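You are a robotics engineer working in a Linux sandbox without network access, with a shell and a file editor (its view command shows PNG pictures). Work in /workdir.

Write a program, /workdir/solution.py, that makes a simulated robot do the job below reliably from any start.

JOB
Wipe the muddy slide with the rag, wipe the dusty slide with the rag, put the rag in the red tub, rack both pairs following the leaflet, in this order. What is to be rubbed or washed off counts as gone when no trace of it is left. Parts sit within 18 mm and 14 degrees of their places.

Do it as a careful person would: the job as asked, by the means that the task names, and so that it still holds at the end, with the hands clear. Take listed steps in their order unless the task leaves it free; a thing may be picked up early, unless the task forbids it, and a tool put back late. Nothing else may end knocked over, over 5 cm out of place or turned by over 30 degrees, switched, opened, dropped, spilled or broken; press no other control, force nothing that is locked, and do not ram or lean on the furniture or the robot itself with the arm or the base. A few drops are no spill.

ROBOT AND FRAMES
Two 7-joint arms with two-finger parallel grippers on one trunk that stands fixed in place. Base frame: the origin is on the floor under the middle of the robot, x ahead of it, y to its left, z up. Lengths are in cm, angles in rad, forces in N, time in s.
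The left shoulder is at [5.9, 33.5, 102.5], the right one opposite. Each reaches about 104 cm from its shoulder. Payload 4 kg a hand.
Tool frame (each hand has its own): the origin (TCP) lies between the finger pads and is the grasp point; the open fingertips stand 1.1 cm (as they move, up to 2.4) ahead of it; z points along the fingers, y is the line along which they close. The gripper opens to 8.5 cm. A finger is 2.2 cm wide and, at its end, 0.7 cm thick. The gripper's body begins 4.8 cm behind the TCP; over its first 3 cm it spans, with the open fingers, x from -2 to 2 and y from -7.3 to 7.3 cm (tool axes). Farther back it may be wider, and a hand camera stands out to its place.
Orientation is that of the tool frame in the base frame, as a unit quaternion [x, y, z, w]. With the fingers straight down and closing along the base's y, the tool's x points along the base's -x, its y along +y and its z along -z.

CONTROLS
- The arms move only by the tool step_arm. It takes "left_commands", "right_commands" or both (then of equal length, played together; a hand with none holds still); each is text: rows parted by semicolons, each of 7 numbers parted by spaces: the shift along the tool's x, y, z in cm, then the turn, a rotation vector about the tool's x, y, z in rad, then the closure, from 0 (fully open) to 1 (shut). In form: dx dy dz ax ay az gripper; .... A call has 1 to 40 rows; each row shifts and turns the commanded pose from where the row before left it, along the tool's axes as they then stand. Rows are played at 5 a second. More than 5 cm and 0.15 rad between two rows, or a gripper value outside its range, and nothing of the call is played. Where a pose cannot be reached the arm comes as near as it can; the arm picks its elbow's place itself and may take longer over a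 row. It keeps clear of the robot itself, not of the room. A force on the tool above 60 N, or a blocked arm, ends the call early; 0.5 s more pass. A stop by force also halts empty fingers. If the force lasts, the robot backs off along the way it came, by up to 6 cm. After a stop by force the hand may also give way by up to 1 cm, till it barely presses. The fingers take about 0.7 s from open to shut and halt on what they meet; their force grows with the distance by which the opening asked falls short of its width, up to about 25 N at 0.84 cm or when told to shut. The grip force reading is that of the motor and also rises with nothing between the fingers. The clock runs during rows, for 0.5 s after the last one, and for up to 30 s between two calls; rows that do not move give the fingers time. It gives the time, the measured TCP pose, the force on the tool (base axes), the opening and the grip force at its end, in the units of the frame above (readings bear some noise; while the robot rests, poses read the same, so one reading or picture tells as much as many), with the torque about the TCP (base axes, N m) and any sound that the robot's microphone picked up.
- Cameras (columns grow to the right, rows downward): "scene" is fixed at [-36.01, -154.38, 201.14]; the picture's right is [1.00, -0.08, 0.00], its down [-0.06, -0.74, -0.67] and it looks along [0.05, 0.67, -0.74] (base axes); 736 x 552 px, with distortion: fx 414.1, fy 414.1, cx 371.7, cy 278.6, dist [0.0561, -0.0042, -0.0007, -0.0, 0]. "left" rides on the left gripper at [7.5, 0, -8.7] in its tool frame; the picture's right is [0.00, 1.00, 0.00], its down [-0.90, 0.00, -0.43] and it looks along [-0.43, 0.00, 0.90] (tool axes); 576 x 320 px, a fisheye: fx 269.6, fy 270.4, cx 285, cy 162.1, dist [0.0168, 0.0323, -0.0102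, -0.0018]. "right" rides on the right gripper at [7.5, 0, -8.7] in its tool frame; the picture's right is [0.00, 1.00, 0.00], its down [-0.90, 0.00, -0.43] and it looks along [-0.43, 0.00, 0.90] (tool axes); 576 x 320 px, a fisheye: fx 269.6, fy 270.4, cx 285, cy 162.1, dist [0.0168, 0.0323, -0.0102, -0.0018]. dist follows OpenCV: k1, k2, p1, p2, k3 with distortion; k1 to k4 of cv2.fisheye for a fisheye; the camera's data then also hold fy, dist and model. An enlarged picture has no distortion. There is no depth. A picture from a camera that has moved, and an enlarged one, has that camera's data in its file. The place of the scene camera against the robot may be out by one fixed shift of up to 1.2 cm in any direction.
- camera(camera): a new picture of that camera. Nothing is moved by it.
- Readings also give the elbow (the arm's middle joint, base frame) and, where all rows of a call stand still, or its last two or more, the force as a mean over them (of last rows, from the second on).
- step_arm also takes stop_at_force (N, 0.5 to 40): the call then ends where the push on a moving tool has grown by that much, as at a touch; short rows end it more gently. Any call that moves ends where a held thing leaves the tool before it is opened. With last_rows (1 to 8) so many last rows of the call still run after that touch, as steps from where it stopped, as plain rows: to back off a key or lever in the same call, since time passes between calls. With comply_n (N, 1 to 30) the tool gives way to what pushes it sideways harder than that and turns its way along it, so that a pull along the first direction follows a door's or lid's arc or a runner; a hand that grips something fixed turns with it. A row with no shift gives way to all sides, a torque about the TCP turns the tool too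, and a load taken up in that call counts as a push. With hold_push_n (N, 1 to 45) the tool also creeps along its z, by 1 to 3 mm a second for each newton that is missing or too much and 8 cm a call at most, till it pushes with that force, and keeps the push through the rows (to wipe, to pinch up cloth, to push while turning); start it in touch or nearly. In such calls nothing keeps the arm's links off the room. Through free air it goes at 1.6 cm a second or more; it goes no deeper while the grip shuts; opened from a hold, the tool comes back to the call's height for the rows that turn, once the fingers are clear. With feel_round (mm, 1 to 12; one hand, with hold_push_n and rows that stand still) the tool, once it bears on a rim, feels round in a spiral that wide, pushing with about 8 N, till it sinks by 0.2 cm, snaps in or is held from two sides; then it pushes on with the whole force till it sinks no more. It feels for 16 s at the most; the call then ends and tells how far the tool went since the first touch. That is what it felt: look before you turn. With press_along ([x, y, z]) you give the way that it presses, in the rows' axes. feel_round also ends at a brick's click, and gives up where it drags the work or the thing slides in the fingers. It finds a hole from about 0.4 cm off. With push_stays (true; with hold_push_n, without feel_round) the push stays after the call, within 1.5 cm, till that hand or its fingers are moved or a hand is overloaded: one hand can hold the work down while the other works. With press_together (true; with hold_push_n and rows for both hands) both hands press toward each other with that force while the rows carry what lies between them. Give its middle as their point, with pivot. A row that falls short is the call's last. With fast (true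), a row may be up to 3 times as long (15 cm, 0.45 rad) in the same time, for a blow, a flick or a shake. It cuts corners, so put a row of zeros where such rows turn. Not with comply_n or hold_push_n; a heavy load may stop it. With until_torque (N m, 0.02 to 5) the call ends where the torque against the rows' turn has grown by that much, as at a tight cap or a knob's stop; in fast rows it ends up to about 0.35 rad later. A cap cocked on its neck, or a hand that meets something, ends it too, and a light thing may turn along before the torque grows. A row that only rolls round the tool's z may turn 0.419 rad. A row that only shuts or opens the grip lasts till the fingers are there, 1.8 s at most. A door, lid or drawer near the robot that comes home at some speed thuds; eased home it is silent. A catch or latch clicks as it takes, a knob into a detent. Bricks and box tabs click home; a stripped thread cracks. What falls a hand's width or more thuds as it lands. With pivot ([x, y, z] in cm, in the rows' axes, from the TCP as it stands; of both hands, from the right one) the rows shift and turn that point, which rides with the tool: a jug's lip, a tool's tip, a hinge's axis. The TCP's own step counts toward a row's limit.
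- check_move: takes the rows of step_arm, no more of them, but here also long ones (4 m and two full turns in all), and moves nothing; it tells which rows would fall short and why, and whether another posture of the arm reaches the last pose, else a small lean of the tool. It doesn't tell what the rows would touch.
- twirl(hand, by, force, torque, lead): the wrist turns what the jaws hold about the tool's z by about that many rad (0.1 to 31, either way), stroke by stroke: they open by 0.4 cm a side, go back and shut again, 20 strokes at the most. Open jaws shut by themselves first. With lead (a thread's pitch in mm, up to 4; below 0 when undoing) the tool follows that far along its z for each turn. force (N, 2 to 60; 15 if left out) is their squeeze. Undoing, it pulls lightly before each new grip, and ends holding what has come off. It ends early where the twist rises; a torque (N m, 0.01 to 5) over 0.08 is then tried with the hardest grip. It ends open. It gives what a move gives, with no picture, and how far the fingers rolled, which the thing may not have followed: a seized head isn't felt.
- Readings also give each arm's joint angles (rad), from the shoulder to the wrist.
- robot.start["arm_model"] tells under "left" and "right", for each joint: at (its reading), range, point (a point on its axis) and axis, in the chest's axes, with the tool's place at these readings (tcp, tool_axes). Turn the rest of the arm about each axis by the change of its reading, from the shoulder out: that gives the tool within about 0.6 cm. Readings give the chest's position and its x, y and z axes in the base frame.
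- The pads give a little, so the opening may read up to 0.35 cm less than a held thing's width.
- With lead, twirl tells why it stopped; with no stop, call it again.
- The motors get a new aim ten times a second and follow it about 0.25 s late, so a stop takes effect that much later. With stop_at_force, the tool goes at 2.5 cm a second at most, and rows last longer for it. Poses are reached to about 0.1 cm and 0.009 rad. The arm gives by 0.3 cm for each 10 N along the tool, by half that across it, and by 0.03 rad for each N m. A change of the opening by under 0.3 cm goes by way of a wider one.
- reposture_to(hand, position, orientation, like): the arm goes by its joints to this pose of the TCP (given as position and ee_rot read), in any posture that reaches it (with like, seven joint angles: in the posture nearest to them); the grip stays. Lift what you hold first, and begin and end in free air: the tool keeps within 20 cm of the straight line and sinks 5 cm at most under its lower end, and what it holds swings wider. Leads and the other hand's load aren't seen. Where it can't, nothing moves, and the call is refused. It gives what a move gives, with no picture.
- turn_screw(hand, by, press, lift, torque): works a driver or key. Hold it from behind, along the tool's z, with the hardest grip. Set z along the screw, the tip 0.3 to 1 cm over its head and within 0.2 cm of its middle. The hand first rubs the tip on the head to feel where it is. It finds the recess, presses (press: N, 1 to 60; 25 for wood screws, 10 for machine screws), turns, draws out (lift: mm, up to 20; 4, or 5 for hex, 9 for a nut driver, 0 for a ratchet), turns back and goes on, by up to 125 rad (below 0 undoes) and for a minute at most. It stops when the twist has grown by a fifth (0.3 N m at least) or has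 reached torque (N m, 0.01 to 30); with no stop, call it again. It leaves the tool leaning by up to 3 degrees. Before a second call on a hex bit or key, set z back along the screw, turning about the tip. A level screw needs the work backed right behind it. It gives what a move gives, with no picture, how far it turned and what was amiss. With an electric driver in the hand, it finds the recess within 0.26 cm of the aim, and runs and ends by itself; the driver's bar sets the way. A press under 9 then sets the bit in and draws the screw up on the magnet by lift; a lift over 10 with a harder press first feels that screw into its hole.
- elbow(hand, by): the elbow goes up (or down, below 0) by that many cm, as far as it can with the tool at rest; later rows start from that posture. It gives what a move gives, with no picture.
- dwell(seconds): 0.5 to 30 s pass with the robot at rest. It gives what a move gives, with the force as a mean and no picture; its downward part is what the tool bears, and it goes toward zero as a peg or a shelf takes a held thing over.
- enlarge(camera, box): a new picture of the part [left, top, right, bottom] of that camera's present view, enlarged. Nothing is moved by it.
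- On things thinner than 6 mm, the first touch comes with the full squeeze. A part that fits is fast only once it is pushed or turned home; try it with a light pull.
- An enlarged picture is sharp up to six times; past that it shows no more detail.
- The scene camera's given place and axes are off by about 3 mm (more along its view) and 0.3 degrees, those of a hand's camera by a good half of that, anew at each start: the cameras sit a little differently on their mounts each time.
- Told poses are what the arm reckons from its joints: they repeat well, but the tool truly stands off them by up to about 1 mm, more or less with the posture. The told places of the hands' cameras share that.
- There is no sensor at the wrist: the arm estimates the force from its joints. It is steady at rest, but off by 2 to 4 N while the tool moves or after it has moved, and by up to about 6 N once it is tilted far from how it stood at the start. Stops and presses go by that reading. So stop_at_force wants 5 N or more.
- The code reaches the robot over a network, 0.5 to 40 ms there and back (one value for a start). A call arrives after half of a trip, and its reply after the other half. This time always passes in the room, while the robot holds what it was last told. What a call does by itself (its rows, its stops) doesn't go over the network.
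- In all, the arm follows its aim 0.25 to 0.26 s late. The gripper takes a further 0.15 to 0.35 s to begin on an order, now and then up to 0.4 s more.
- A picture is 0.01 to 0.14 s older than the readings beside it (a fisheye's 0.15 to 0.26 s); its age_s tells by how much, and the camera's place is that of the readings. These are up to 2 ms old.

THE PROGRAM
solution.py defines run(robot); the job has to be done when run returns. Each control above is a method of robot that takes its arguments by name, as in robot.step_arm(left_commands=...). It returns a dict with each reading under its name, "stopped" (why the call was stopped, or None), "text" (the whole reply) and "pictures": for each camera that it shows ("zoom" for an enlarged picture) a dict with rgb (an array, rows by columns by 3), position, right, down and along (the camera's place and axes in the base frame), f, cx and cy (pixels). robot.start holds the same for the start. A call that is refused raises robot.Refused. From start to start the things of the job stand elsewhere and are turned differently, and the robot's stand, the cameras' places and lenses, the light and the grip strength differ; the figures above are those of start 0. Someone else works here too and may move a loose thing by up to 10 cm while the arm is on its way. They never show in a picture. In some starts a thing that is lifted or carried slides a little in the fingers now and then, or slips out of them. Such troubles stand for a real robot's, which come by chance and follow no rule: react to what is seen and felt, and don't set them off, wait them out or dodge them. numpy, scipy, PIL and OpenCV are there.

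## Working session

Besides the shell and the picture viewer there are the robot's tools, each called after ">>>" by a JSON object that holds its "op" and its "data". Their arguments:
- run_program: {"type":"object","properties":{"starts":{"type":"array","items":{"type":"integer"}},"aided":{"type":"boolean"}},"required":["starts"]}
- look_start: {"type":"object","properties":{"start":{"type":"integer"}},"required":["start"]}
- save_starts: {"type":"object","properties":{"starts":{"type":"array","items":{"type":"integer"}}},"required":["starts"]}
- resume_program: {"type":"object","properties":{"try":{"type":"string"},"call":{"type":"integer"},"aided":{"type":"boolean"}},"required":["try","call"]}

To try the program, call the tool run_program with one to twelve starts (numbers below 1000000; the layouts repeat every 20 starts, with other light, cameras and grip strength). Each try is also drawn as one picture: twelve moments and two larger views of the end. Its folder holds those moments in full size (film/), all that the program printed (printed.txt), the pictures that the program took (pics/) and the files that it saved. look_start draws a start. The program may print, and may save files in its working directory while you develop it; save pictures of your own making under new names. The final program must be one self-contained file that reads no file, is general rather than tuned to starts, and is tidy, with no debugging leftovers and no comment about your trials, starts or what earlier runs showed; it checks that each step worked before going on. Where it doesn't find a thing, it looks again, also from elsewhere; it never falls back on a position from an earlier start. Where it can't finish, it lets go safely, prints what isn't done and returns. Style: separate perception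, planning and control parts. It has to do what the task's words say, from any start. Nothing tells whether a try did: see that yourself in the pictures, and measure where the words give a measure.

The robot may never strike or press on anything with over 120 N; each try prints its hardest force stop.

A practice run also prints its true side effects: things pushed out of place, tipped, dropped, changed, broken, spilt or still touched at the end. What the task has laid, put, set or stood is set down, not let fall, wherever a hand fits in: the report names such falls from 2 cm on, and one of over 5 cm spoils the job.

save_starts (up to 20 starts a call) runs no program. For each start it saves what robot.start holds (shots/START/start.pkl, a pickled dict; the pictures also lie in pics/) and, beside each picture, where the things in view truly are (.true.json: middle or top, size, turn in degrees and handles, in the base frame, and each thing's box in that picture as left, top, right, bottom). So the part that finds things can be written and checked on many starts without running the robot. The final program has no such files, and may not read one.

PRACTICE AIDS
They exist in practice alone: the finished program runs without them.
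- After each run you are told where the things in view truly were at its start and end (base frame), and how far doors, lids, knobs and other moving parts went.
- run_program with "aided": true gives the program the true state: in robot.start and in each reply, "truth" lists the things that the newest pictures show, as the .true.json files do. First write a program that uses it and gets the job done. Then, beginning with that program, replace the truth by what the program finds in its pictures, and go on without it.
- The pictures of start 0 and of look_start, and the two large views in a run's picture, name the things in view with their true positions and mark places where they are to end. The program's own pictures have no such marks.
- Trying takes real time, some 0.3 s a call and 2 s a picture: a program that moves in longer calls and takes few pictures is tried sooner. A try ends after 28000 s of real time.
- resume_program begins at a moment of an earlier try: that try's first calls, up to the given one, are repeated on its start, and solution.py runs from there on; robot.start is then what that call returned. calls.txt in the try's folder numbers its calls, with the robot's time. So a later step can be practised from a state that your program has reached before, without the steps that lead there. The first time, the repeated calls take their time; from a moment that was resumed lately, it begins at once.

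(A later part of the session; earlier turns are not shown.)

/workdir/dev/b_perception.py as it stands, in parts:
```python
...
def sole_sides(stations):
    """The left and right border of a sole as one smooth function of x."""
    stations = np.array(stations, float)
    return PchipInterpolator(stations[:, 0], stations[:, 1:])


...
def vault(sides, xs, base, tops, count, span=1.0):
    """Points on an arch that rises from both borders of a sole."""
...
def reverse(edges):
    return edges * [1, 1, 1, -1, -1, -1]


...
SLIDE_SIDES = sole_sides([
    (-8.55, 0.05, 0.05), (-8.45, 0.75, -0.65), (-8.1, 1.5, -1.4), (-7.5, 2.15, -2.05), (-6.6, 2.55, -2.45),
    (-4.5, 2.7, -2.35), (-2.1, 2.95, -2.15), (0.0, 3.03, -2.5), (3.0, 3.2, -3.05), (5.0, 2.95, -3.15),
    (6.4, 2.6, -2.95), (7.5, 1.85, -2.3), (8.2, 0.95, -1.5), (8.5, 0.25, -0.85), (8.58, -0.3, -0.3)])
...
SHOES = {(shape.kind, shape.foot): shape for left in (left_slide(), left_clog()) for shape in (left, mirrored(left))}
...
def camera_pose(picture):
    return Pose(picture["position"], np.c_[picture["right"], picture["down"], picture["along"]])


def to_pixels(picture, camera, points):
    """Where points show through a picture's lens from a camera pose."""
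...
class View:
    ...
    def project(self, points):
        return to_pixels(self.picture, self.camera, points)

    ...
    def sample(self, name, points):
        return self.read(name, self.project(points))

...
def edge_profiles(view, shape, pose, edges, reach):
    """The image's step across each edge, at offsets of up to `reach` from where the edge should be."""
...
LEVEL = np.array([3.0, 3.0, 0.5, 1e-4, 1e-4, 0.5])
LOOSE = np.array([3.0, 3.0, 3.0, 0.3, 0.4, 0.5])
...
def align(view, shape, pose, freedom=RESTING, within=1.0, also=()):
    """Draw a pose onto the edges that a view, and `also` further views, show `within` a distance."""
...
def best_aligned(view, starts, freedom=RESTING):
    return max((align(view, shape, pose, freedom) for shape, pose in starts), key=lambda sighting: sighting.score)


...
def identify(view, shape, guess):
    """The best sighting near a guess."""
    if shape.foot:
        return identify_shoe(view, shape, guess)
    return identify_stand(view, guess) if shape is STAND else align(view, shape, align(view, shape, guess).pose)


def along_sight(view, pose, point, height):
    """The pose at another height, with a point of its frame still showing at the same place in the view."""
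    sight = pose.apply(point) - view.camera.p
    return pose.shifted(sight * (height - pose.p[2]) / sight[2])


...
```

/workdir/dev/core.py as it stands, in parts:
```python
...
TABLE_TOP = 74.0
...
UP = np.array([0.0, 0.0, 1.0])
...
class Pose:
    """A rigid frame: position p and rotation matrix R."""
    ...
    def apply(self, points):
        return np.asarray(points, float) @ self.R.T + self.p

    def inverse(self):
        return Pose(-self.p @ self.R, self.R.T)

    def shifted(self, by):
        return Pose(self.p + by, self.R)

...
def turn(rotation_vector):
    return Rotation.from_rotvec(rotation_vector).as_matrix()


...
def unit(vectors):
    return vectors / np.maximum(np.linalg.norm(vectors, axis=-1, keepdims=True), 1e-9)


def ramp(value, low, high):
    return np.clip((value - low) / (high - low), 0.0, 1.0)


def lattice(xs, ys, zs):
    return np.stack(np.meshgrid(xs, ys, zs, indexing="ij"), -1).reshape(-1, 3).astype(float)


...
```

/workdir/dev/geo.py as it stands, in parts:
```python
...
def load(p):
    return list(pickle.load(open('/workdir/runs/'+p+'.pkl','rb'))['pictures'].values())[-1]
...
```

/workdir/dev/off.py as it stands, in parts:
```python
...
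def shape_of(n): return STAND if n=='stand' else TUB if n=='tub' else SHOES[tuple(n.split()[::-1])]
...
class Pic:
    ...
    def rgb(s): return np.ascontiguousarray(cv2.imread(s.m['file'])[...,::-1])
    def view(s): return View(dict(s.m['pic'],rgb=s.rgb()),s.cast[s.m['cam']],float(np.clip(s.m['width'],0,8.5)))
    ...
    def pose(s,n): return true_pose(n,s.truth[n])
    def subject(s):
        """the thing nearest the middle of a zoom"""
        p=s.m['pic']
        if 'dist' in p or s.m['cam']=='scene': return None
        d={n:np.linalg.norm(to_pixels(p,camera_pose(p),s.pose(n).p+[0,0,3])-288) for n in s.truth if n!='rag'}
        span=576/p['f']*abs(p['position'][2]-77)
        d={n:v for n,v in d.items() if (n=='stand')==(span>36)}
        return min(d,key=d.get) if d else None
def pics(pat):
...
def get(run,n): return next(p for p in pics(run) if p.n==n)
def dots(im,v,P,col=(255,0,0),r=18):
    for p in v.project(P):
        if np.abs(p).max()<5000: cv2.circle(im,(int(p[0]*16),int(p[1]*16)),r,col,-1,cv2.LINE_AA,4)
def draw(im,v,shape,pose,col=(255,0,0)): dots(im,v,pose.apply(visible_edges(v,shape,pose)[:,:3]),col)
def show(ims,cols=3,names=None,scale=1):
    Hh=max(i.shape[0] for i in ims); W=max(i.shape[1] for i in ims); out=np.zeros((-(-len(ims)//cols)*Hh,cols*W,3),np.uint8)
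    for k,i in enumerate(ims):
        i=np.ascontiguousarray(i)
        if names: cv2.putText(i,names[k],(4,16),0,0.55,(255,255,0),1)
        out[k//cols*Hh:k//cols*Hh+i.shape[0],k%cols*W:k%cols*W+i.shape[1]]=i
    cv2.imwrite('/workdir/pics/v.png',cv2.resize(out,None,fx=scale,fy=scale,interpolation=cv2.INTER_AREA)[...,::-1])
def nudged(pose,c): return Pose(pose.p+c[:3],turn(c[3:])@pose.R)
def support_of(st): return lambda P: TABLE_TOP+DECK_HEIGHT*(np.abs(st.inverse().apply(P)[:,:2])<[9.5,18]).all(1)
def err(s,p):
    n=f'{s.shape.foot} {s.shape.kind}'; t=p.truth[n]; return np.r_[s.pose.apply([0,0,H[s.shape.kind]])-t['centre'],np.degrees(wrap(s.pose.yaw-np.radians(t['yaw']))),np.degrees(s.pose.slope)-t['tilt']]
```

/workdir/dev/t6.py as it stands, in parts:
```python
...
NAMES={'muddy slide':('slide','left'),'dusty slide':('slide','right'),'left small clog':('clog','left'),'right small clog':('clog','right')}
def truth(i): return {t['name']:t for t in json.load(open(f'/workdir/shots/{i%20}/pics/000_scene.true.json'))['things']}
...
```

```bash
cd /workdir/dev && cat > t15.py <<'EOF'
from off import *
np.set_printoptions(suppress=True,linewidth=200)
# level vs loose scores for zoomed views of shoes
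def both(view,shape,guess):
    feet=[SHOES[shape.kind,f] for f in ('left','right')]
    level=best_aligned(view,[(shape,guess.shifted(d*guess.R[:,0])) for d in (-1,0,1)]); level=align(view,shape,level.pose)
    pivot=Pose(3.0*UP)
    leans=[level.pose@Pose(pivot.p,turn(l))@pivot.inverse() for l in lattice([-.35,0,.35],[-.45,0,.45],0)]
    starts=[along_sight(view,p,pivot.p,TABLE_TOP+h) for p in leans for h in (2.5,6.0)]
    l=best_aligned(view,itertools.product(feet,starts),LOOSE); l=align(view,l.shape,l.pose,LOOSE)
    return level,l
n=0; R={}
for p in pics(sys.argv[1]):
    s=p.subject()
    if not s or ' ' not in s or not ('examine' in p.why or p.m['why'][-2:]==['DEV','look']): continue
    t=p.truth[s]; v=p.view()
    if np.linalg.norm(v.project(np.array(t['centre']))-np.array(v.images['light'].shape[::-1])/2)>90: continue
    lean=t['tilt']>3
    n+=1
    if not lean and n%3: continue
    g=p.pose(s); g=along_sight(v,g,2.7*UP,support_of(p.pose('stand'))(g.p[None])[0])
    a,b=both(v,shape_of(s),g)
    if lean: print(p.name,s,t['tilt'],'level %.2f loose %.2f'%(a.score,b.score),b.shape.foot,err(b,p).round(1))
    else: R.setdefault(s.split()[1],[]).append([a.score,b.score-a.score])
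for k,v in R.items(): print(k,len(v),np.percentile(v,[0,5,25,50,75,95,100],axis=0).T.round(2))
EOF
python t15.py '010_*'
```

```text
010_start12:92 left clog 26 level 0.41 loose 0.96 left [0.1 0.1 0.  0.1 0.5]
010_start12:95 left clog 26 level 0.33 loose 0.94 left [ 0.2  0.1  0.3 -0.2  0.6]
010_start12:98 left clog 26 level 0.40 loose 0.97 left [ 0.   0.1  0.1 -0.2  0.6]
010_start12:101 left clog 26 level 0.45 loose 0.93 left [ 0.1 -0.   0.3 -0.1  0.4]
010_start12:104 left clog 26 level 0.34 loose 0.93 left [ 0.1  0.1  0.3 -0.1  1. ]
010_start12:108 left clog 26 level 0.46 loose 0.94 left [-0.   0.1  0.1  0.3  0.2]
010_start2:84 left clog 21 level 0.46 loose 0.95 left [ 0.2 -0.   0.1 -0.   0.5]
010_start2:87 left clog 21 level 0.39 loose 0.94 left [ 0.2 -0.1  0.1 -0.4  0.5]
010_start2:90 left clog 21 level 0.42 loose 0.96 left [ 0.2 -0.   0.1 -0.4  0.6]
010_start2:93 left clog 21 level 0.52 loose 0.94 left [ 0.1  0.   0.2 -0.2  0.1]
010_start2:99 left clog 21 level 0.48 loose 0.93 left [ 0.1 -0.1  0.2 -0.4  0.3]
010_start4:189 right clog 31 level 0.40 loose 0.95 right [-0.1  0.1 -0.1 -0.7 -0.3]
010_start4:192 right clog 31 level 0.32 loose 0.91 right [-0.1  0.1 -0.  -0.4  0. ]
010_start4:196 right clog 31 level 0.36 loose 0.98 right [-0.   0.1  0.1 -0.5  0.2]
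010_start4:199 right clog 31 level 0.42 loose 0.94 right [-0.   0.1 -0.  -0.6 -0.5]
010_start4:202 right clog 31 level 0.37 loose 0.97 right [-0.   0.1  0.  -0.3 -0.3]
010_start4:205 right clog 31 level 0.39 loose 0.91 right [-0.1  0.2 -0.  -0.5 -0.3]
010_start7:58 right slide 24 level 0.70 loose 0.94 right [ 0.2  0.1 -0.4  0.4 -1.9]
010_start7:61 right slide 24 level 0.64 loose 0.95 right [ 0.1  0.3 -0.2  0.6 -0.5]
010_start7:64 right slide 24 level 0.58 loose 0.95 right [ 0.2 -0.1 -0.3 -0.1 -2. ]
010_start7:67 right slide 24 level 0.45 loose 0.88 right [ 0.1 -0.  -0.1  0.7 -0.5]
010_start7:70 right slide 24 level 0.79 loose 0.98 right [ 0.1  0.2 -0.1  0.6 -0.1]
010_start7:74 right slide 24 level 0.83 loose 1.00 right [0.3 0.2 0.  0.7 1.6]
010_start9:60 right slide 29 level 0.74 loose 0.98 right [ 0.3 -0.  -0.7  0.1  0.8]
010_start9:63 right slide 29 level 0.55 loose 0.99 right [ 0.4 -0.1 -0.7  0.8  2.5]
010_start9:66 right slide 29 level 0.48 loose 0.98 right [ 0.3 -0.1 -0.5 -0.3  0.6]
010_start9:69 right slide 29 level 0.54 loose 0.97 right [ 0.6  0.3 -0.8  2.2 -4.6]
010_start9:72 right slide 29 level 0.42 loose 0.82 right [-1.  -2.6 -5.5 -2.9 -4.9]
010_start9:75 right slide 29 level 0.75 loose 0.99 right [ 0.4 -0.2 -0.3 -0.1  2.2]
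clog 19 [[ 0.9   0.92  0.94  0.95  0.96  0.98  1.  ]
 [-0.01 -0.   -0.   -0.    0.    0.03  0.04]]
slide 28 [[0.72 0.74 0.81 0.96 0.99 0.99 0.99]
 [0.01 0.01 0.01 0.03 0.17 0.25 0.26]]
```

```bash
cd /workdir/dev && sed -i 's/    else: R.setdefault/    elif a.score<.9: print("LEVEL",p.name,s,t["centre"],"level %.2f loose %.2f"%(a.score,b.score),err(a,p).round(1),b.shape.foot,err(b,p).round(1),"ident %.2f"%identify(v,shape_of(s),g).score)\n    else: R.setdefault/' t15.py && python t15.py '010_*' | grep LEVEL
```

```text
LEVEL 010_start17:33 left slide [57.9, 8.8, 76.8] level 0.72 loose 0.98 [-0.3 -0.3 -0.  -0.9  0. ] left [-0.3 -0.4 -0.6 -0.6  4.8] ident 1.00
LEVEL 010_start17:45 left slide [57.9, 8.8, 76.8] level 0.74 loose 0.98 [-0.3 -0.4 -0.  -1.   0. ] left [-0.3 -0.4 -0.6 -0.6  2.9] ident 1.00
LEVEL 010_start17:55 left slide [57.9, 8.8, 76.8] level 0.82 loose 0.98 [-0.2 -0.4 -0.  -0.8  0. ] left [-0.2 -0.5 -0.5 -0.7  6.2] ident 0.81
LEVEL 010_start17:67 left slide [57.9, 8.8, 76.8] level 0.81 loose 0.98 [-0.3 -0.3 -0.  -0.7  0. ] left [-0.3 -0.4 -0.5 -0.6  3.1] ident 0.81
LEVEL 010_start17:79 left slide [57.9, 8.8, 76.8] level 0.74 loose 1.00 [-0.3 -0.3 -0.  -1.   0. ] left [-0.1 -0.1 -0.6 -0.3 10.2] ident 1.00
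LEVEL 010_start17:91 left slide [57.9, 8.8, 76.8] level 0.76 loose 1.00 [-0.2 -0.4 -0.  -0.9  0. ] left [-0.1 -0.2 -0.5 -0.3 10.6] ident 1.00
LEVEL 010_start4:140 right slide [42.0, 21.6, 76.8] level 0.78 loose 1.00 [ 0.  -0.  -0.   0.9  0. ] right [ 0.2 -0.2 -0.5  0.5 11. ] ident 1.00
LEVEL 010_start9:11 left slide [53.6, 15.5, 76.8] level 0.83 loose 1.00 [ 0.4 -0.3 -0.  -1.2  0. ] left [ 0.2  0.  -1.   0.   5.2] ident 0.83
LEVEL 010_start9:48 right slide [55.8, 36.0, 76.8] level 0.75 loose 1.00 [ 0.1 -0.1 -0.  -0.1  0. ] right [ 0.2 -0.3 -0.6 -0.4 12.3] ident 1.00
LEVEL 010_start9:91 right clog [54.3, 6.5, 76.6] level 0.90 loose 0.94 [ 0.1 -0.1 -0.1 -0.3  0. ] right [ 0.1 -0.1 -0.4 -0.3  0.8] ident 0.90
```

```bash
cd /workdir/dev && cat > t16.py <<'EOF'
from off import *
ims=[];names=[]
for run,n in (('010_start9',11),('010_start17',55),('010_start9',48),('010_start7',74),('010_start9',72),('010_start9',60)):
    p=get(run,n); s=p.subject(); v=p.view(); g=p.pose(s); g=along_sight(v,g,2.7*UP,support_of(p.pose('stand'))(g.p[None])[0])
    r=identify(v,shape_of(s),g); im=p.rgb(); draw(im,v,r.shape,r.pose); ims.append(im); names.append(f'{p.name} {r.score:.2f} {np.degrees(r.pose.slope):.0f}')
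show(ims,3,names)
EOF
python t16.py
```

```text
(no output)
```

View /workdir/pics/v.png

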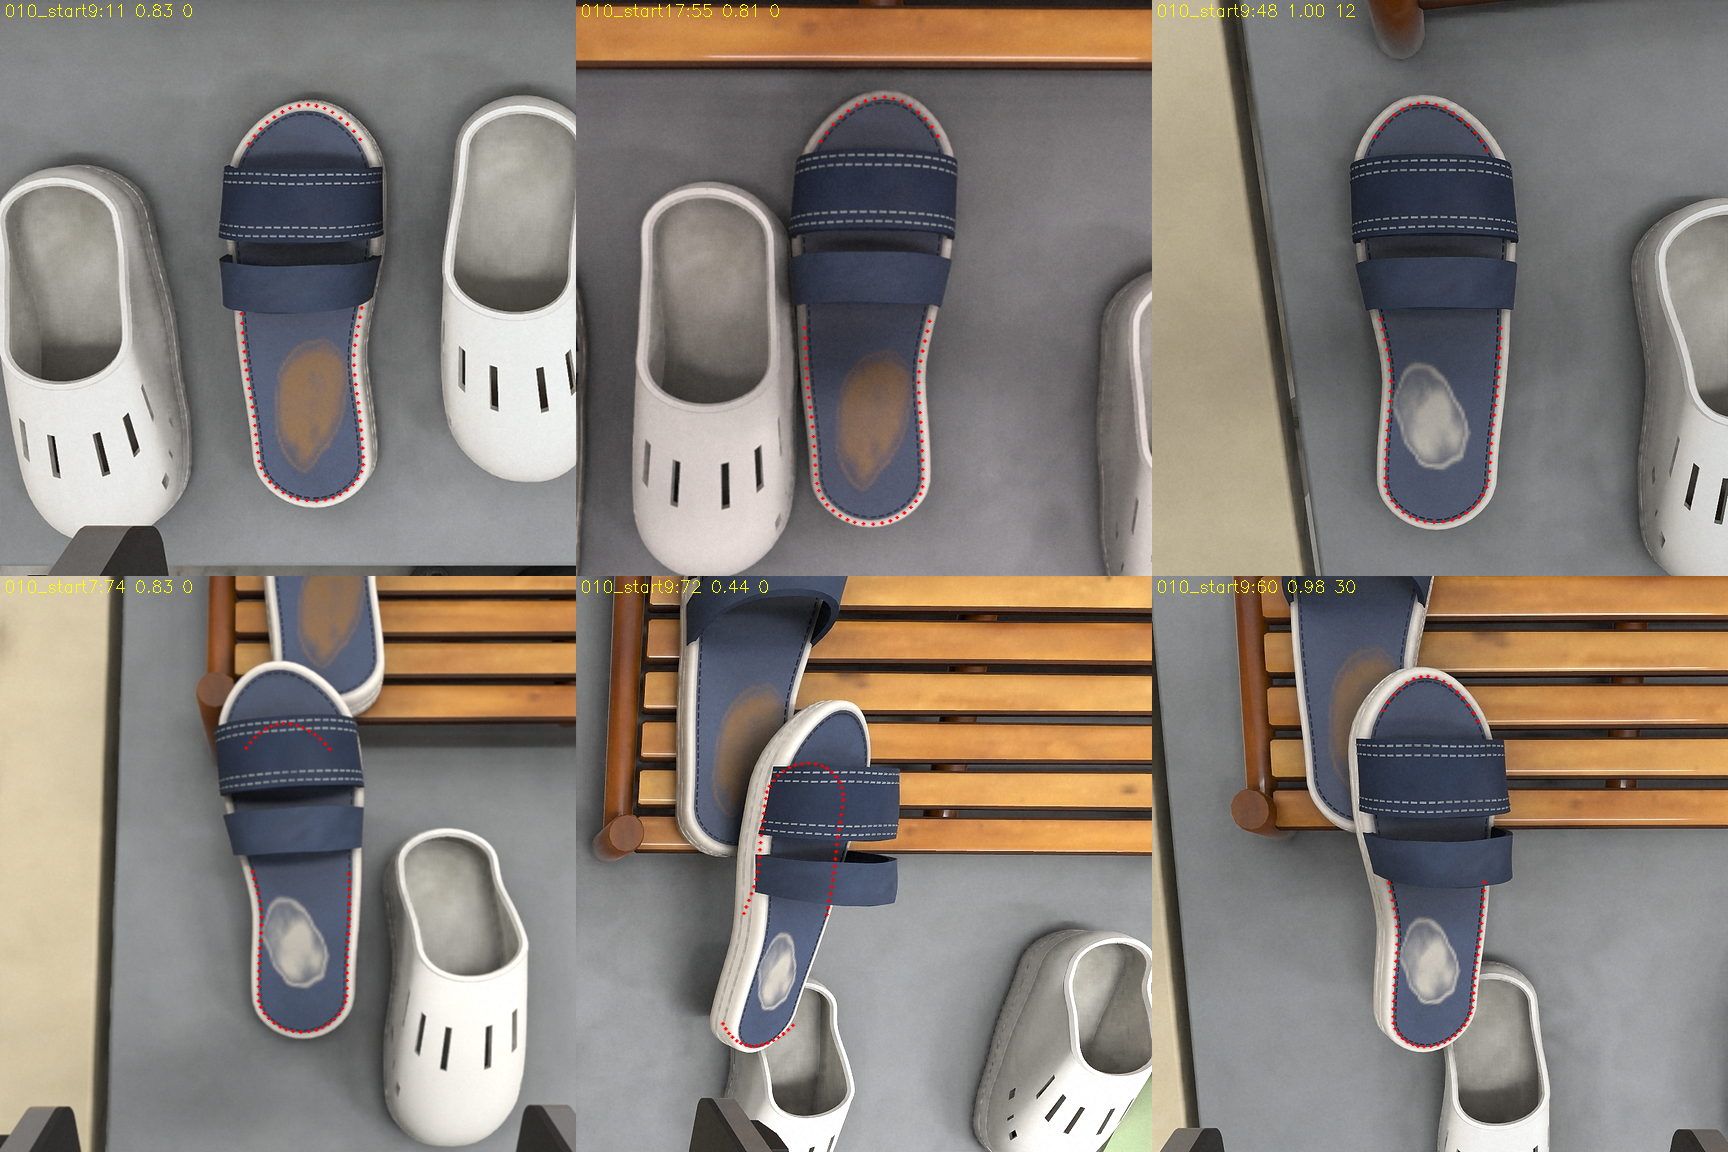

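```bash
cd /workdir/dev && python - <<'EOF'
from t6 import *
for i in range(20):
    th=truth(i); print(i,[th[n].get('size') for n in NAMES])
print(truth(0)['muddy slide'])
EOF
cat > t17.py <<'EOF'
from off import *
np.set_printoptions(suppress=True,linewidth=200)
R={}
for p in pics(sys.argv[1]):
    s=p.subject()
    if not s or ' ' not in s or 'examine' not in p.why: continue
    t=p.truth[s]; v=p.view()
    if t['tilt']>1 or np.linalg.norm(v.project(np.array(t['centre']))-np.array(v.images['light'].shape[::-1])/2)>90: continue
    d=np.linalg.norm(v.camera.p-t['centre'])
    if d>33: continue
    a=align(v,shape_of(s),p.pose(s),LEVEL); a=align(v,a.shape,a.pose,LEVEL)
    if a.match>.7: R.setdefault((p.run[-11:],p.m['cam'],s.split()[1]),[]).append([a.pose.p[2]-p.pose(s).p[2],a.match])
for k,v in sorted(R.items()): print(k,len(v),np.mean(v,0).round(2),np.std(v,0).round(2))
EOF
python t17.py '010_*'; cat t13.py
```

```text
0 [[17.2, 6.6, 5.6], [17.2, 6.6, 5.6], [16.1, 6.5, 5.1], [16.1, 6.5, 5.1]]
1 [[17.2, 6.6, 5.6], [17.2, 6.6, 5.6], [16.1, 6.5, 5.1], [16.1, 6.5, 5.1]]
2 [[17.2, 6.6, 5.6], [17.2, 6.6, 5.6], [16.1, 6.5, 5.1], [16.1, 6.5, 5.1]]
3 [[17.2, 6.6, 5.6], [17.2, 6.6, 5.6], [16.1, 6.5, 5.1], [16.1, 6.5, 5.1]]
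4 [[17.2, 6.6, 5.6], [17.2, 6.6, 5.6], [16.1, 6.5, 5.1], [16.1, 6.5, 5.1]]
5 [[17.2, 6.6, 5.6], [17.2, 6.6, 5.6], [16.1, 6.5, 5.1], [16.1, 6.5, 5.1]]
6 [[17.2, 6.6, 5.6], [17.2, 6.6, 5.6], [16.1, 6.5, 5.1], [16.1, 6.5, 5.1]]
7 [[17.2, 6.6, 5.6], [17.2, 6.6, 5.6], [16.1, 6.5, 5.1], [16.1, 6.5, 5.1]]
8 [[17.2, 6.6, 5.6], [17.2, 6.6, 5.6], [16.1, 6.5, 5.1], [16.1, 6.5, 5.1]]
9 [[17.2, 6.6, 5.6], [17.2, 6.6, 5.6], [16.1, 6.5, 5.1], [16.1, 6.5, 5.1]]
10 [[17.2, 6.6, 5.6], [17.2, 6.6, 5.6], [16.1, 6.5, 5.1], [16.1, 6.5, 5.1]]
11 [[17.2, 6.6, 5.6], [17.2, 6.6, 5.6], [16.1, 6.5, 5.1], [16.1, 6.5, 5.1]]
12 [[17.2, 6.6, 5.6], [17.2, 6.6, 5.6], [16.1, 6.5, 5.1], [16.1, 6.5, 5.1]]
13 [[17.2, 6.6, 5.6], [17.2, 6.6, 5.6], [16.1, 6.5, 5.1], [16.1, 6.5, 5.1]]
14 [[17.2, 6.6, 5.6], [17.2, 6.6, 5.6], [16.1, 6.5, 5.1], [16.1, 6.5, 5.1]]
15 [[17.2, 6.6, 5.6], [17.2, 6.6, 5.6], [16.1, 6.5, 5.1], [16.1, 6.5, 5.1]]
16 [[17.2, 6.6, 5.6], [17.2, 6.6, 5.6], [16.1, 6.5, 5.1], [16.1, 6.5, 5.1]]
17 [[17.2, 6.6, 5.6], [17.2, 6.6, 5.6], [16.1, 6.5, 5.1], [16.1, 6.5, 5.1]]
18 [[17.2, 6.6, 5.6], [17.2, 6.6, 5.6], [16.1, 6.5, 5.1], [16.1, 6.5, 5.1]]
19 [[17.2, 6.6, 5.6], [17.2, 6.6, 5.6], [16.1, 6.5, 5.1], [16.1, 6.5, 5.1]]
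{'name': 'muddy slide', 'centre': [59.0, -3.8, 76.8], 'size': [17.2, 6.6, 5.6], 'yaw': -6.0, 'tilt': 0, 'foot_top_z': [74.0, 79.6], 'box': [527, 200, 566, 215]}
('/010_start1', 'left', 'slide') 2 [-0.31  0.99] [0.05 0.  ]
('/010_start1', 'right', 'slide') 12 [-0.03  0.99] [0.03 0.  ]
('/010_start2', 'left', 'clog') 5 [0.08 0.94] [0.01 0.01]
('/010_start2', 'left', 'slide') 4 [-0.17  0.99] [0.02 0.  ]
('/010_start4', 'left', 'clog') 1 [-0.1   0.93] [0. 0.]
('/010_start4', 'left', 'slide') 12 [-0.34  0.99] [0.02 0.  ]
('/010_start4', 'right', 'clog') 2 [-0.46  0.94] [0.04 0.  ]
('/010_start4', 'right', 'slide') 1 [-0.6   0.99] [0. 0.]
('/010_start7', 'left', 'slide') 3 [-0.19  0.99] [0.02 0.  ]
('/010_start7', 'right', 'clog') 8 [0.01 0.95] [0.02 0.  ]
('/010_start9', 'left', 'clog') 4 [-0.39  0.89] [0.04 0.05]
('/010_start9', 'left', 'slide') 3 [-0.62  0.99] [0.03 0.  ]
('010_start10', 'left', 'clog') 5 [0.08 0.95] [0.03 0.  ]
('010_start10', 'left', 'slide') 7 [-0.19  0.99] [0.02 0.  ]
('010_start12', 'left', 'clog') 1 [0.08 0.95] [0. 0.]
('010_start12', 'left', 'slide') 4 [-0.18  0.99] [0.03 0.  ]
('010_start12', 'right', 'clog') 3 [-0.04  0.94] [0.05 0.01]
('010_start17', 'left', 'slide') 17 [-0.63  0.99] [0.04 0.  ]
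from off import *
V=pickle.load(open('/tmp/clogviews.pkl','rb'))
mouth=np.array([(-7.45, 0.0, 3.4), (-7.25, -0.96, 3.4), (-6.7, -1.73, 3.4), (-5.8, -2.08, 3.3), (-4.35, -2.03, 3.2),
        (-2.87, -1.91, 3.5), (-1.68, -1.92, 4.2), (-0.92, -1.66, 4.6), (-0.27, -0.82, 5.0), (0.0, 0.36, 5.1),
        (-0.32, 1.6, 5.0), (-0.92, 2.4, 4.6), (-1.68, 2.68, 4.2), (-2.87, 2.58, 3.5), (-4.35, 2.36, 3.2),
        (-5.8, 2.18, 3.3), (-6.7, 1.82, 3.4), (-7.25, 1.05, 3.4)])
vents=np.array((((1.6, 2.28, 4.65), (3.45, 2.3, 4.1)), ((2.3, 1.0, 4.8), (4.25, 0.97, 4.3)),((2.3, -0.84, 4.8), (4.22, -1.08, 4.3)), ((1.6, -1.95, 4.65), (3.48, -2.2, 4.15))))
st=np.c_[CLOG_SIDES.x,CLOG_SIDES(CLOG_SIDES.x)]
CX=[-8.1, -4.5, -3.0, -1.8, 0.0, 2.3, 4.3, 6.0, 7.3, 8.1]; cr=np.array([3.4, 3.3, 3.8, 4.7, 5.1, 4.85, 4.35, 3.7, 2.9, 1.7])
x0=np.r_[mouth.ravel(),vents.ravel(),st[1:-1,1:].ravel(),cr,0.42,0.0,0.0,0.0]
def unpack(x):
    s=st.copy(); s[1:-1,1:]=x[78:104].reshape(-1,2); s[:,0]=s[:,0]*(1+x[116]/8)+x[117]
    return x[:54].reshape(-1,3),x[54:78].reshape(4,2,3),s,x[104:114],x[114],x[115]
def seg(c,k):
    f=(np.arange(k)+.5)/k; d=np.diff(c,axis=0)
    return np.c_[(c[:-1,None]+f[:,None]*d[:,None]).reshape(-1,3),np.repeat(unit(d),k,0)]
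def build(x):
    m,ve,s,c,off,grow=unpack(x); sides=sole_sides(s); m=np.vstack([m,m[:1]]); E=[reverse(seg(m,3))]
    for v in ve: E+=[seg(v+[0,.15,0],5),seg(v[::-1]-[0,.15,0],5)]
    xs=s[0,0]+(s[-1,0]-s[0,0])*(1-np.cos(np.linspace(0,np.pi,36)))/2
    loop=np.vstack([np.c_[xs,sides(xs)[:,1]],np.c_[xs,sides(xs)[:,0]][::-1][1:]]); so=seg(np.c_[loop,np.full(len(loop),.4)],1); so=so[:,:3]+grow*np.cross(so[:,3:],UP)
    col=seg(m,2)
    return np.vstack(E),np.vstack([vault(sides,xs,1.7,PchipInterpolator(CX,c)(xs),15),so,so+[0,0,1.1],col[:,:3]+off*np.cross(col[:,3:],UP)])
def shp(x):
    E,Hl=build(x); L=replace(SHOES['clog','left'],edges=E,hull=Hl); return {'left clog':L,'right clog':mirrored(L)}
x=x0.copy(); N=len(x); poses=[t for _,_,_,t,_ in V]
for it,reach in enumerate([.45,.45,.4,.35,.3,.3,.25,.25,.2,.2]):
    S=shp(x); E0,H0=build(x); D=[build(x+1e-3*e) for e in np.eye(N)]
    dE=np.stack([(a[:,:3]-E0[:,:3])/1e-3 for a,b in D],-1); dH=np.stack([(b-H0)/1e-3 for a,b in D],-1)
    A=np.eye(N)*3; b=-3*(x-x0); M=[]
    for i,(name,n,v,t,key) in enumerate(V):
        sh=S[n]; fl=np.array([1,1 if n[0]=='l' else -1,1]); pose=poses[i]
        o=cv2.convexHull(v.project(pose.apply(sh.hull)).astype(np.float32),clockwise=True,returnPoints=False).ravel()
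        ed=np.vstack([sh.edges,np.c_[sh.hull[o],unit(sh.hull[np.roll(o,-1)]-sh.hull[np.roll(o,1)])]])
        px,lw,offs,steps,clear=edge_profiles(v,sh,pose,ed,reach); k=np.argmax(steps*(1-.4*np.abs(offs)/reach),1); r=offs[k]
        w=ramp(steps[np.arange(len(k)),k],.04,.2)/(1+(r/(reach*.7))**2)**2
        g=lw/(lw**2).sum(1,keepdims=True)
        Jp=np.stack([((v.project(nudged(pose,1e-3*a).apply(ed[:,:3]))-px)*g).sum(1) for a in np.eye(6)],1)/1e-3
        Jl=Jp[:,:3]@pose.R*fl; Jx=np.einsum('ij,ijk->ik',Jl,np.concatenate([dE,dH[o]]))
        P=np.diag((.25/np.array([.25,.25,.25,.01,.01,.015]))**2); cur=np.r_[pose.p-t.p,Rotation.from_matrix(pose.R@t.R.T).as_rotvec()]
        App=Jp.T*w@Jp+P; bp=Jp.T*w@r-P@cur; Axp=Jx.T*w@Jp
        A+=Jx.T*w@Jx-Axp@np.linalg.solve(App,Axp.T); b+=Jx.T*w@r-Axp@np.linalg.solve(App,bp); M.append((App,bp,Axp))
    dx=np.linalg.solve(A+np.eye(N)*10,b)*(it>0); x+=dx
    poses=[nudged(p,np.linalg.solve(a,c-d.T@dx)) for p,(a,c,d) in zip(poses,M)]
np.set_printoptions(linewidth=200,suppress=True)
for a in unpack(x): print(np.round(a,2).tolist())
print('mean pose shift',np.mean([t.inverse().apply(p.p)*[1,1 if n[0]=='l' else -1,1] for p,(_,n,_,t,_) in zip(poses,V)],0).round(2))
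for lab,S in (('old',{n:shape_of(n) for n in ('left clog','right clog')}),('new',shp(x))):
    R={}
    for name,n,v,t,key in V:
        s=align(v,S[n],t); o=align(v,S['left clog' if n[0]=='r' else 'right clog'],t); R.setdefault((bool(key[0]),key[1]),[]).append((s.match,o.match,np.linalg.norm(s.pose.p-t.p),s.match<=o.match))
    print(lab,{k:np.mean(r,0).round(2).tolist() for k,r in sorted(R.items())})
```

```bash
cd /workdir/dev && cat > t18.py <<'EOF'
from off import *
# collect slide views by direction
B={}
for p in pics('0[01][0789]_*'):
    pc=p.m['pic']
    if 'dist' in pc or p.m['cam']=='scene' or p.m['width']<7: continue
    for n in ('left slide','right slide'):
        t=p.truth.get(n)
        if not t or t['tilt']>0: continue
        pose=p.pose(n); cam=camera_pose(pc); px=to_pixels(pc,cam,pose.apply([[8.5,0,2],[-8.5,0,2],[3,3,4],[3,-3,4]]))
        if px.min()<3 or px.max()>573: continue
        d=pose.inverse().apply(cam.p)*[1,1 if n[0]=='l' else -1,1]; ppc=pc['f']/np.linalg.norm(d)
        if ppc<15: continue
        u=unit(d); B.setdefault((round(u[0]*5),round(u[1]*5)),[]).append((ppc,p,n))
V=[]
for k,l in sorted(B.items()):
    l.sort(key=lambda a:-a[0]); seen=set(); c=0
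    for ppc,p,n in l:
        if p.run in seen or c>=3: continue
        v=p.view(); a=align(v,shape_of(n),p.pose(n),LEVEL)
        if a.match<.75 or a.seen<.8: continue
        seen.add(p.run); c+=1
        v.images={q:v.images[q] for q in ('light','clear','navy')}; V.append((p.name,n,v,p.pose(n),k))
    print(k,len(l),c,end='; ')
pickle.dump(V,open('/tmp/slideviews.pkl','wb')); print(len(V))
EOF
python t18.py
cat > t19.py <<'EOF'
from off import *
V=pickle.load(open('/tmp/slideviews.pkl','rb'))
V.sort(key=lambda a:-np.hypot(*a[4])); ims=[];names=[];ks=set()
for name,n,v,t,k in V:
    if k in ks or len(ims)>=6: continue
    ks.add(k); a=align(v,shape_of(n),t,LEVEL); im=v.picture['rgb'].copy(); fl=[1,1 if n[0]=='l' else -1,1]
    for x,z in ((.8,5.6),(2.6,5.6),(3.5,5.0),(6.2,4.2)): dots(im,v,a.pose.apply(vault(SLIDE_SIDES,np.array([x]),2.0,z,21)*fl),r=14)
    ims.append(im); names.append(f'{name} {k}')
show(ims,3,names)
EOF
python t19.py
```

```text
(-3, -2) 1 1; (-3, -1) 1 0; (-3, 0) 1 1; (-2, -2) 6 3; (-1, -2) 25 3; (-1, -1) 2 2; (-1, 0) 2 1; (-1, 1) 25 3; (-1, 2) 2 1; (-1, 3) 1 1; (0, -3) 8 3; (0, -2) 34 3; (0, -1) 3 1; (0, 0) 191 3; (0, 1) 41 3; (0, 2) 1 1; (0, 3) 6 3; (1, -3) 4 3; (1, -1) 9 3; (1, 0) 13 3; (1, 1) 11 3; (1, 2) 7 3; (1, 3) 11 3; (2, -3) 2 2; (2, -1) 2 1; (2, 0) 3 2; (2, 1) 4 1; (2, 2) 7 3; 60
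```

View /workdir/pics/v.png

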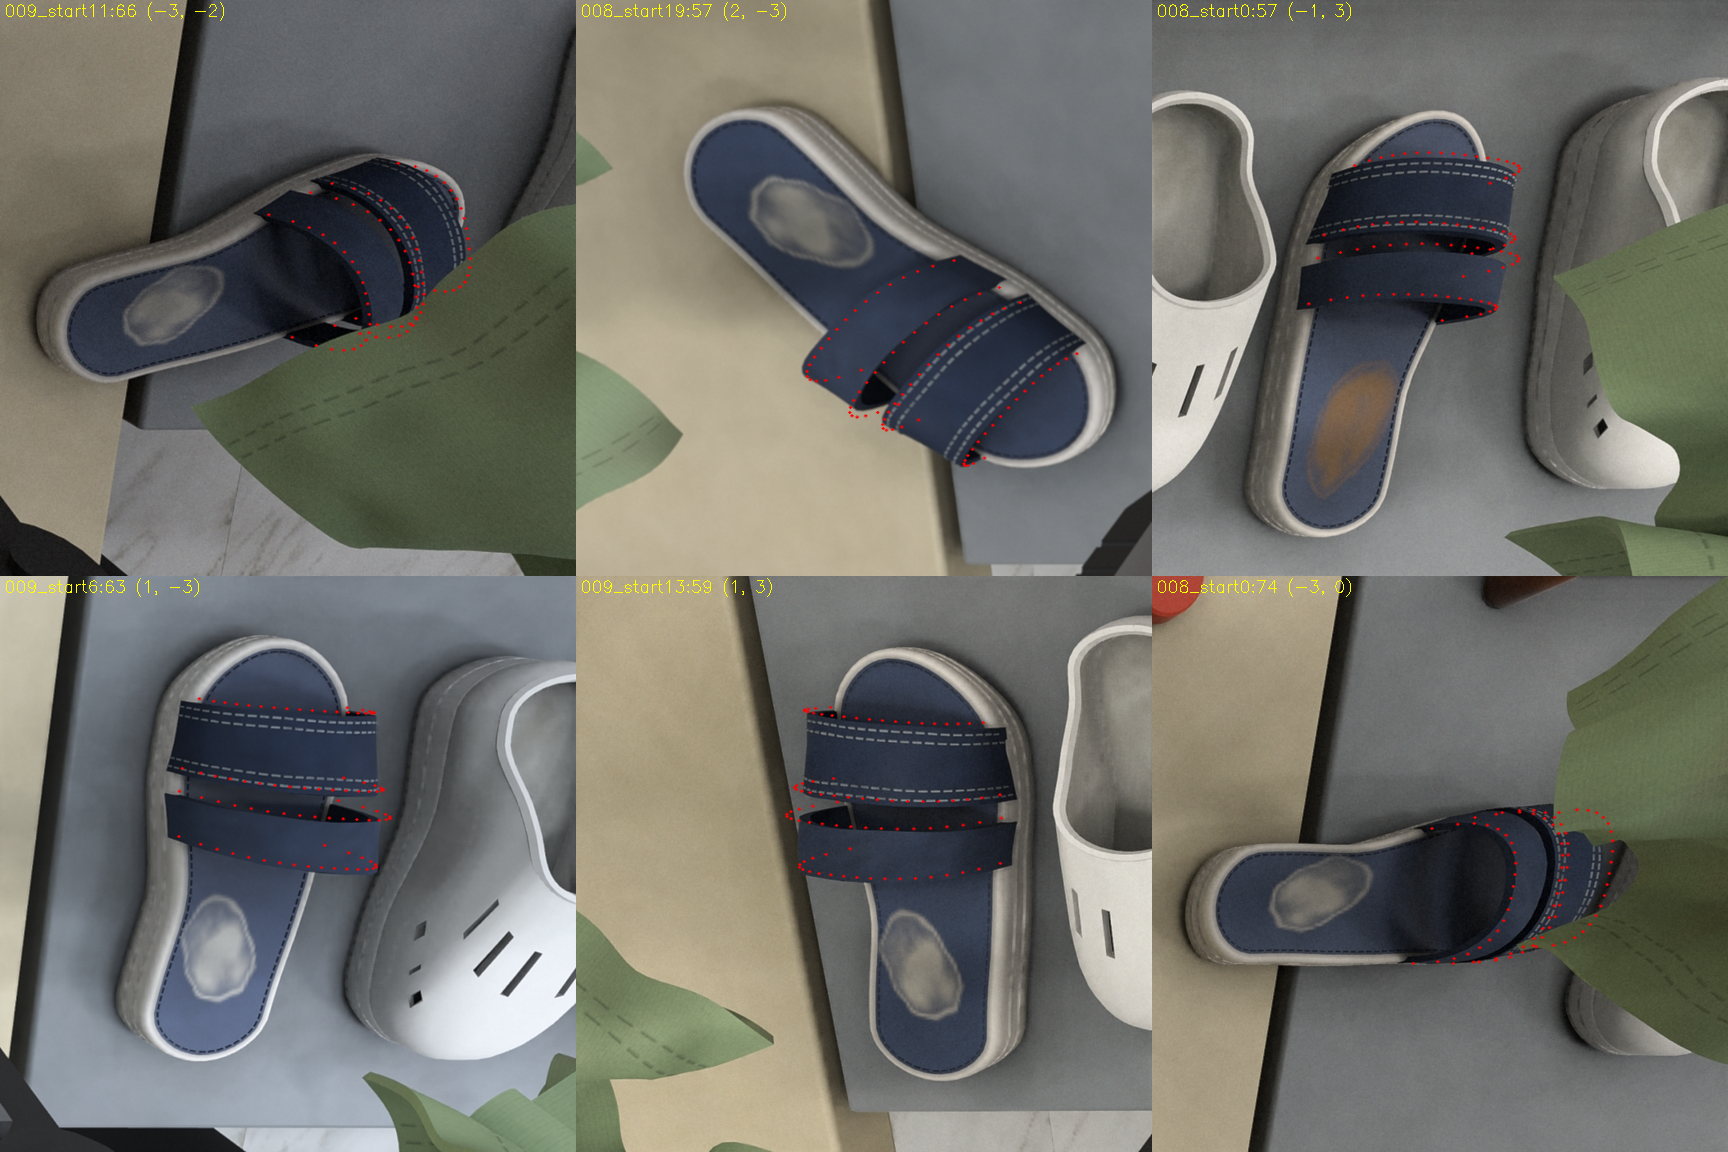

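```bash
cd /workdir/dev && cat > t20.py <<'EOF'
from off import *
np.set_printoptions(linewidth=200,suppress=True)
V=pickle.load(open('/tmp/slideviews.pkl','rb'))
# 1. seam
st=np.c_[SLIDE_SIDES.x,SLIDE_SIDES(SLIDE_SIDES.x)]
x0=np.r_[st[1:-1,1:].ravel(),0,0,2.0,0.0]
def seg(c): return np.c_[(c[:-1]+c[1:])/2,unit(np.diff(c,axis=0))]
def stations(x):
    s=st.copy(); s[1:-1,1:]=x[:26].reshape(-1,2); s[:,0]=s[:,0]*(1+x[26]/8.5)+x[27]; return s
def build(x,mask=[]):
    s=stations(x); sides=sole_sides(s); xs=s[0,0]+(s[-1,0]-s[0,0])*(1-np.cos(np.linspace(0,np.pi,50)))/2
    loop=np.vstack([np.c_[xs,sides(xs)[:,1]],np.c_[xs,sides(xs)[:,0]][::-1][1:]]); e=seg(np.c_[loop,x[28]+x[29]*loop[:,0]/8]); e[:,:3]-=.29*np.cross(e[:,3:],UP)
    if not mask: mask.append((e[:,0]<.2)|(e[:,0]>6.7))
    return reverse(e[mask[0]])
x=x0.copy(); N=len(x); poses=[align(v,shape_of(n),t,LEVEL).pose for _,n,v,t,_ in V]
for it,reach in enumerate([.3,.3,.25,.25,.2,.2,.2,.2]):
    E0=build(x); dE=np.stack([(build(x+1e-3*e)[:,:3]-E0[:,:3])/1e-3 for e in np.eye(N)],-1); A=np.eye(N)*3; b=-3*(x-x0); M=[]
    for i,(name,n,v,t,key) in enumerate(V):
        fl=np.array([1,1 if n[0]=='l' else -1,1]); pose=poses[i]; ed=E0 if n[0]=='l' else reverse(E0*np.r_[fl,fl])
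        px,lw,offs,steps,clear=edge_profiles(v,shape_of(n),pose,ed,reach); k=np.argmax(steps*(1-.3*np.abs(offs)/reach),1); r=offs[k]
        w=ramp(steps[np.arange(len(k)),k],.04,.2)/(1+(r/(reach*.7))**2)**2; g=lw/(lw**2).sum(1,keepdims=True)
        Jp=np.stack([((v.project(nudged(pose,1e-3*a).apply(ed[:,:3]))-px)*g).sum(1) for a in np.eye(6)],1)/1e-3
        Jx=np.einsum('ij,ijk->ik',Jp[:,:3]@pose.R*fl,dE)
        P=np.diag((.25/np.array([.25,.25,.25,.006,.006,.015]))**2); cur=np.r_[pose.p-t.p,Rotation.from_matrix(pose.R@t.R.T).as_rotvec()]
        App=Jp.T*w@Jp+P; bp=Jp.T*w@r-P@cur; Axp=Jx.T*w@Jp
        A+=Jx.T*w@Jx-Axp@np.linalg.solve(App,Axp.T); b+=Jx.T*w@r-Axp@np.linalg.solve(App,bp); M.append((App,bp,Axp))
    dx=np.linalg.solve(A+np.eye(N)*3,b); x+=dx
    poses=[nudged(p,np.linalg.solve(a,c-d.T@dx)) for p,(a,c,d) in zip(poses,M)]
print(stations(x).round(2).tolist(),x[26:].round(2)); print((stations(x)-st).round(2).T)
print('mean pose shift',np.mean([t.inverse().apply(p.p)*[1,1 if n[0]=='l' else -1,1] for p,(_,n,_,t,_) in zip(poses,V)],0).round(2))
# 2. stitch lines: ridge response over (x,z) for several y
for y in (-2.2,-1.2,0,1.2,2.2):
    X,Z=np.arange(2.9,6.4,.03),np.arange(3.0,5.6,.04); P=lattice(X,y+np.linspace(-.25,.25,7),Z); R=0
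    for pose,(name,n,v,t,key) in zip(poses,V):
        f=lambda d:v.sample('light',pose.apply((P+[d,0,0])*[1,1 if n[0]=='l' else -1,1])); R=R+np.clip(np.minimum(f(-.13),f(.13))-np.maximum(f(-.32),f(.32)),0,.5)
    R=R.reshape(len(X),7,len(Z)).mean(1)/len(V); o=[]
    for m in (X<4.6,X>4.6):
        i,j=np.unravel_index(np.argmax(R*m[:,None]),R.shape); o+=[X[i],Z[j],R[i,j]]
    print(y,np.round(o,2))
pickle.dump(poses,open('/tmp/slideposes.pkl','wb'))
EOF
python t20.py
```

```text
[[-8.49, 0.05, 0.05], [-8.39, 0.73, -0.63], [-8.04, 1.47, -1.38], [-7.45, 2.13, -2.02], [-6.55, 2.5, -2.39], [-4.46, 2.64, -2.29], [-2.07, 2.88, -2.07], [0.02, 2.98, -2.39], [3.01, 3.2, -3.06], [5.0, 2.94, -3.14], [6.39, 2.65, -2.98], [7.49, 1.87, -2.39], [8.19, 0.94, -1.62], [8.48, 0.21, -0.9], [8.56, -0.3, -0.3]] [-0.04  0.02  1.95  0.02]
[[ 0.06  0.06  0.06  0.05  0.05  0.04  0.03  0.02  0.01 -0.   -0.01 -0.01 -0.01 -0.02 -0.02]
 [ 0.   -0.02 -0.03 -0.02 -0.05 -0.06 -0.07 -0.05 -0.   -0.01  0.05  0.02 -0.01 -0.04  0.  ]
 [ 0.    0.02  0.02  0.03  0.06  0.06  0.08  0.11 -0.01  0.01 -0.03 -0.09 -0.12 -0.05  0.  ]]
mean pose shift [ 0.   -0.01 -0.  ]
-2.2 [3.71 4.2  0.17 5.69 3.76 0.21]
-1.2 [3.71 4.64 0.27 5.69 4.16 0.25]
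0 [3.74 4.76 0.24 5.69 4.28 0.29]
1.2 [3.71 4.64 0.25 5.69 4.08 0.21]
2.2 [3.71 4.2  0.19 5.69 3.64 0.19]
```

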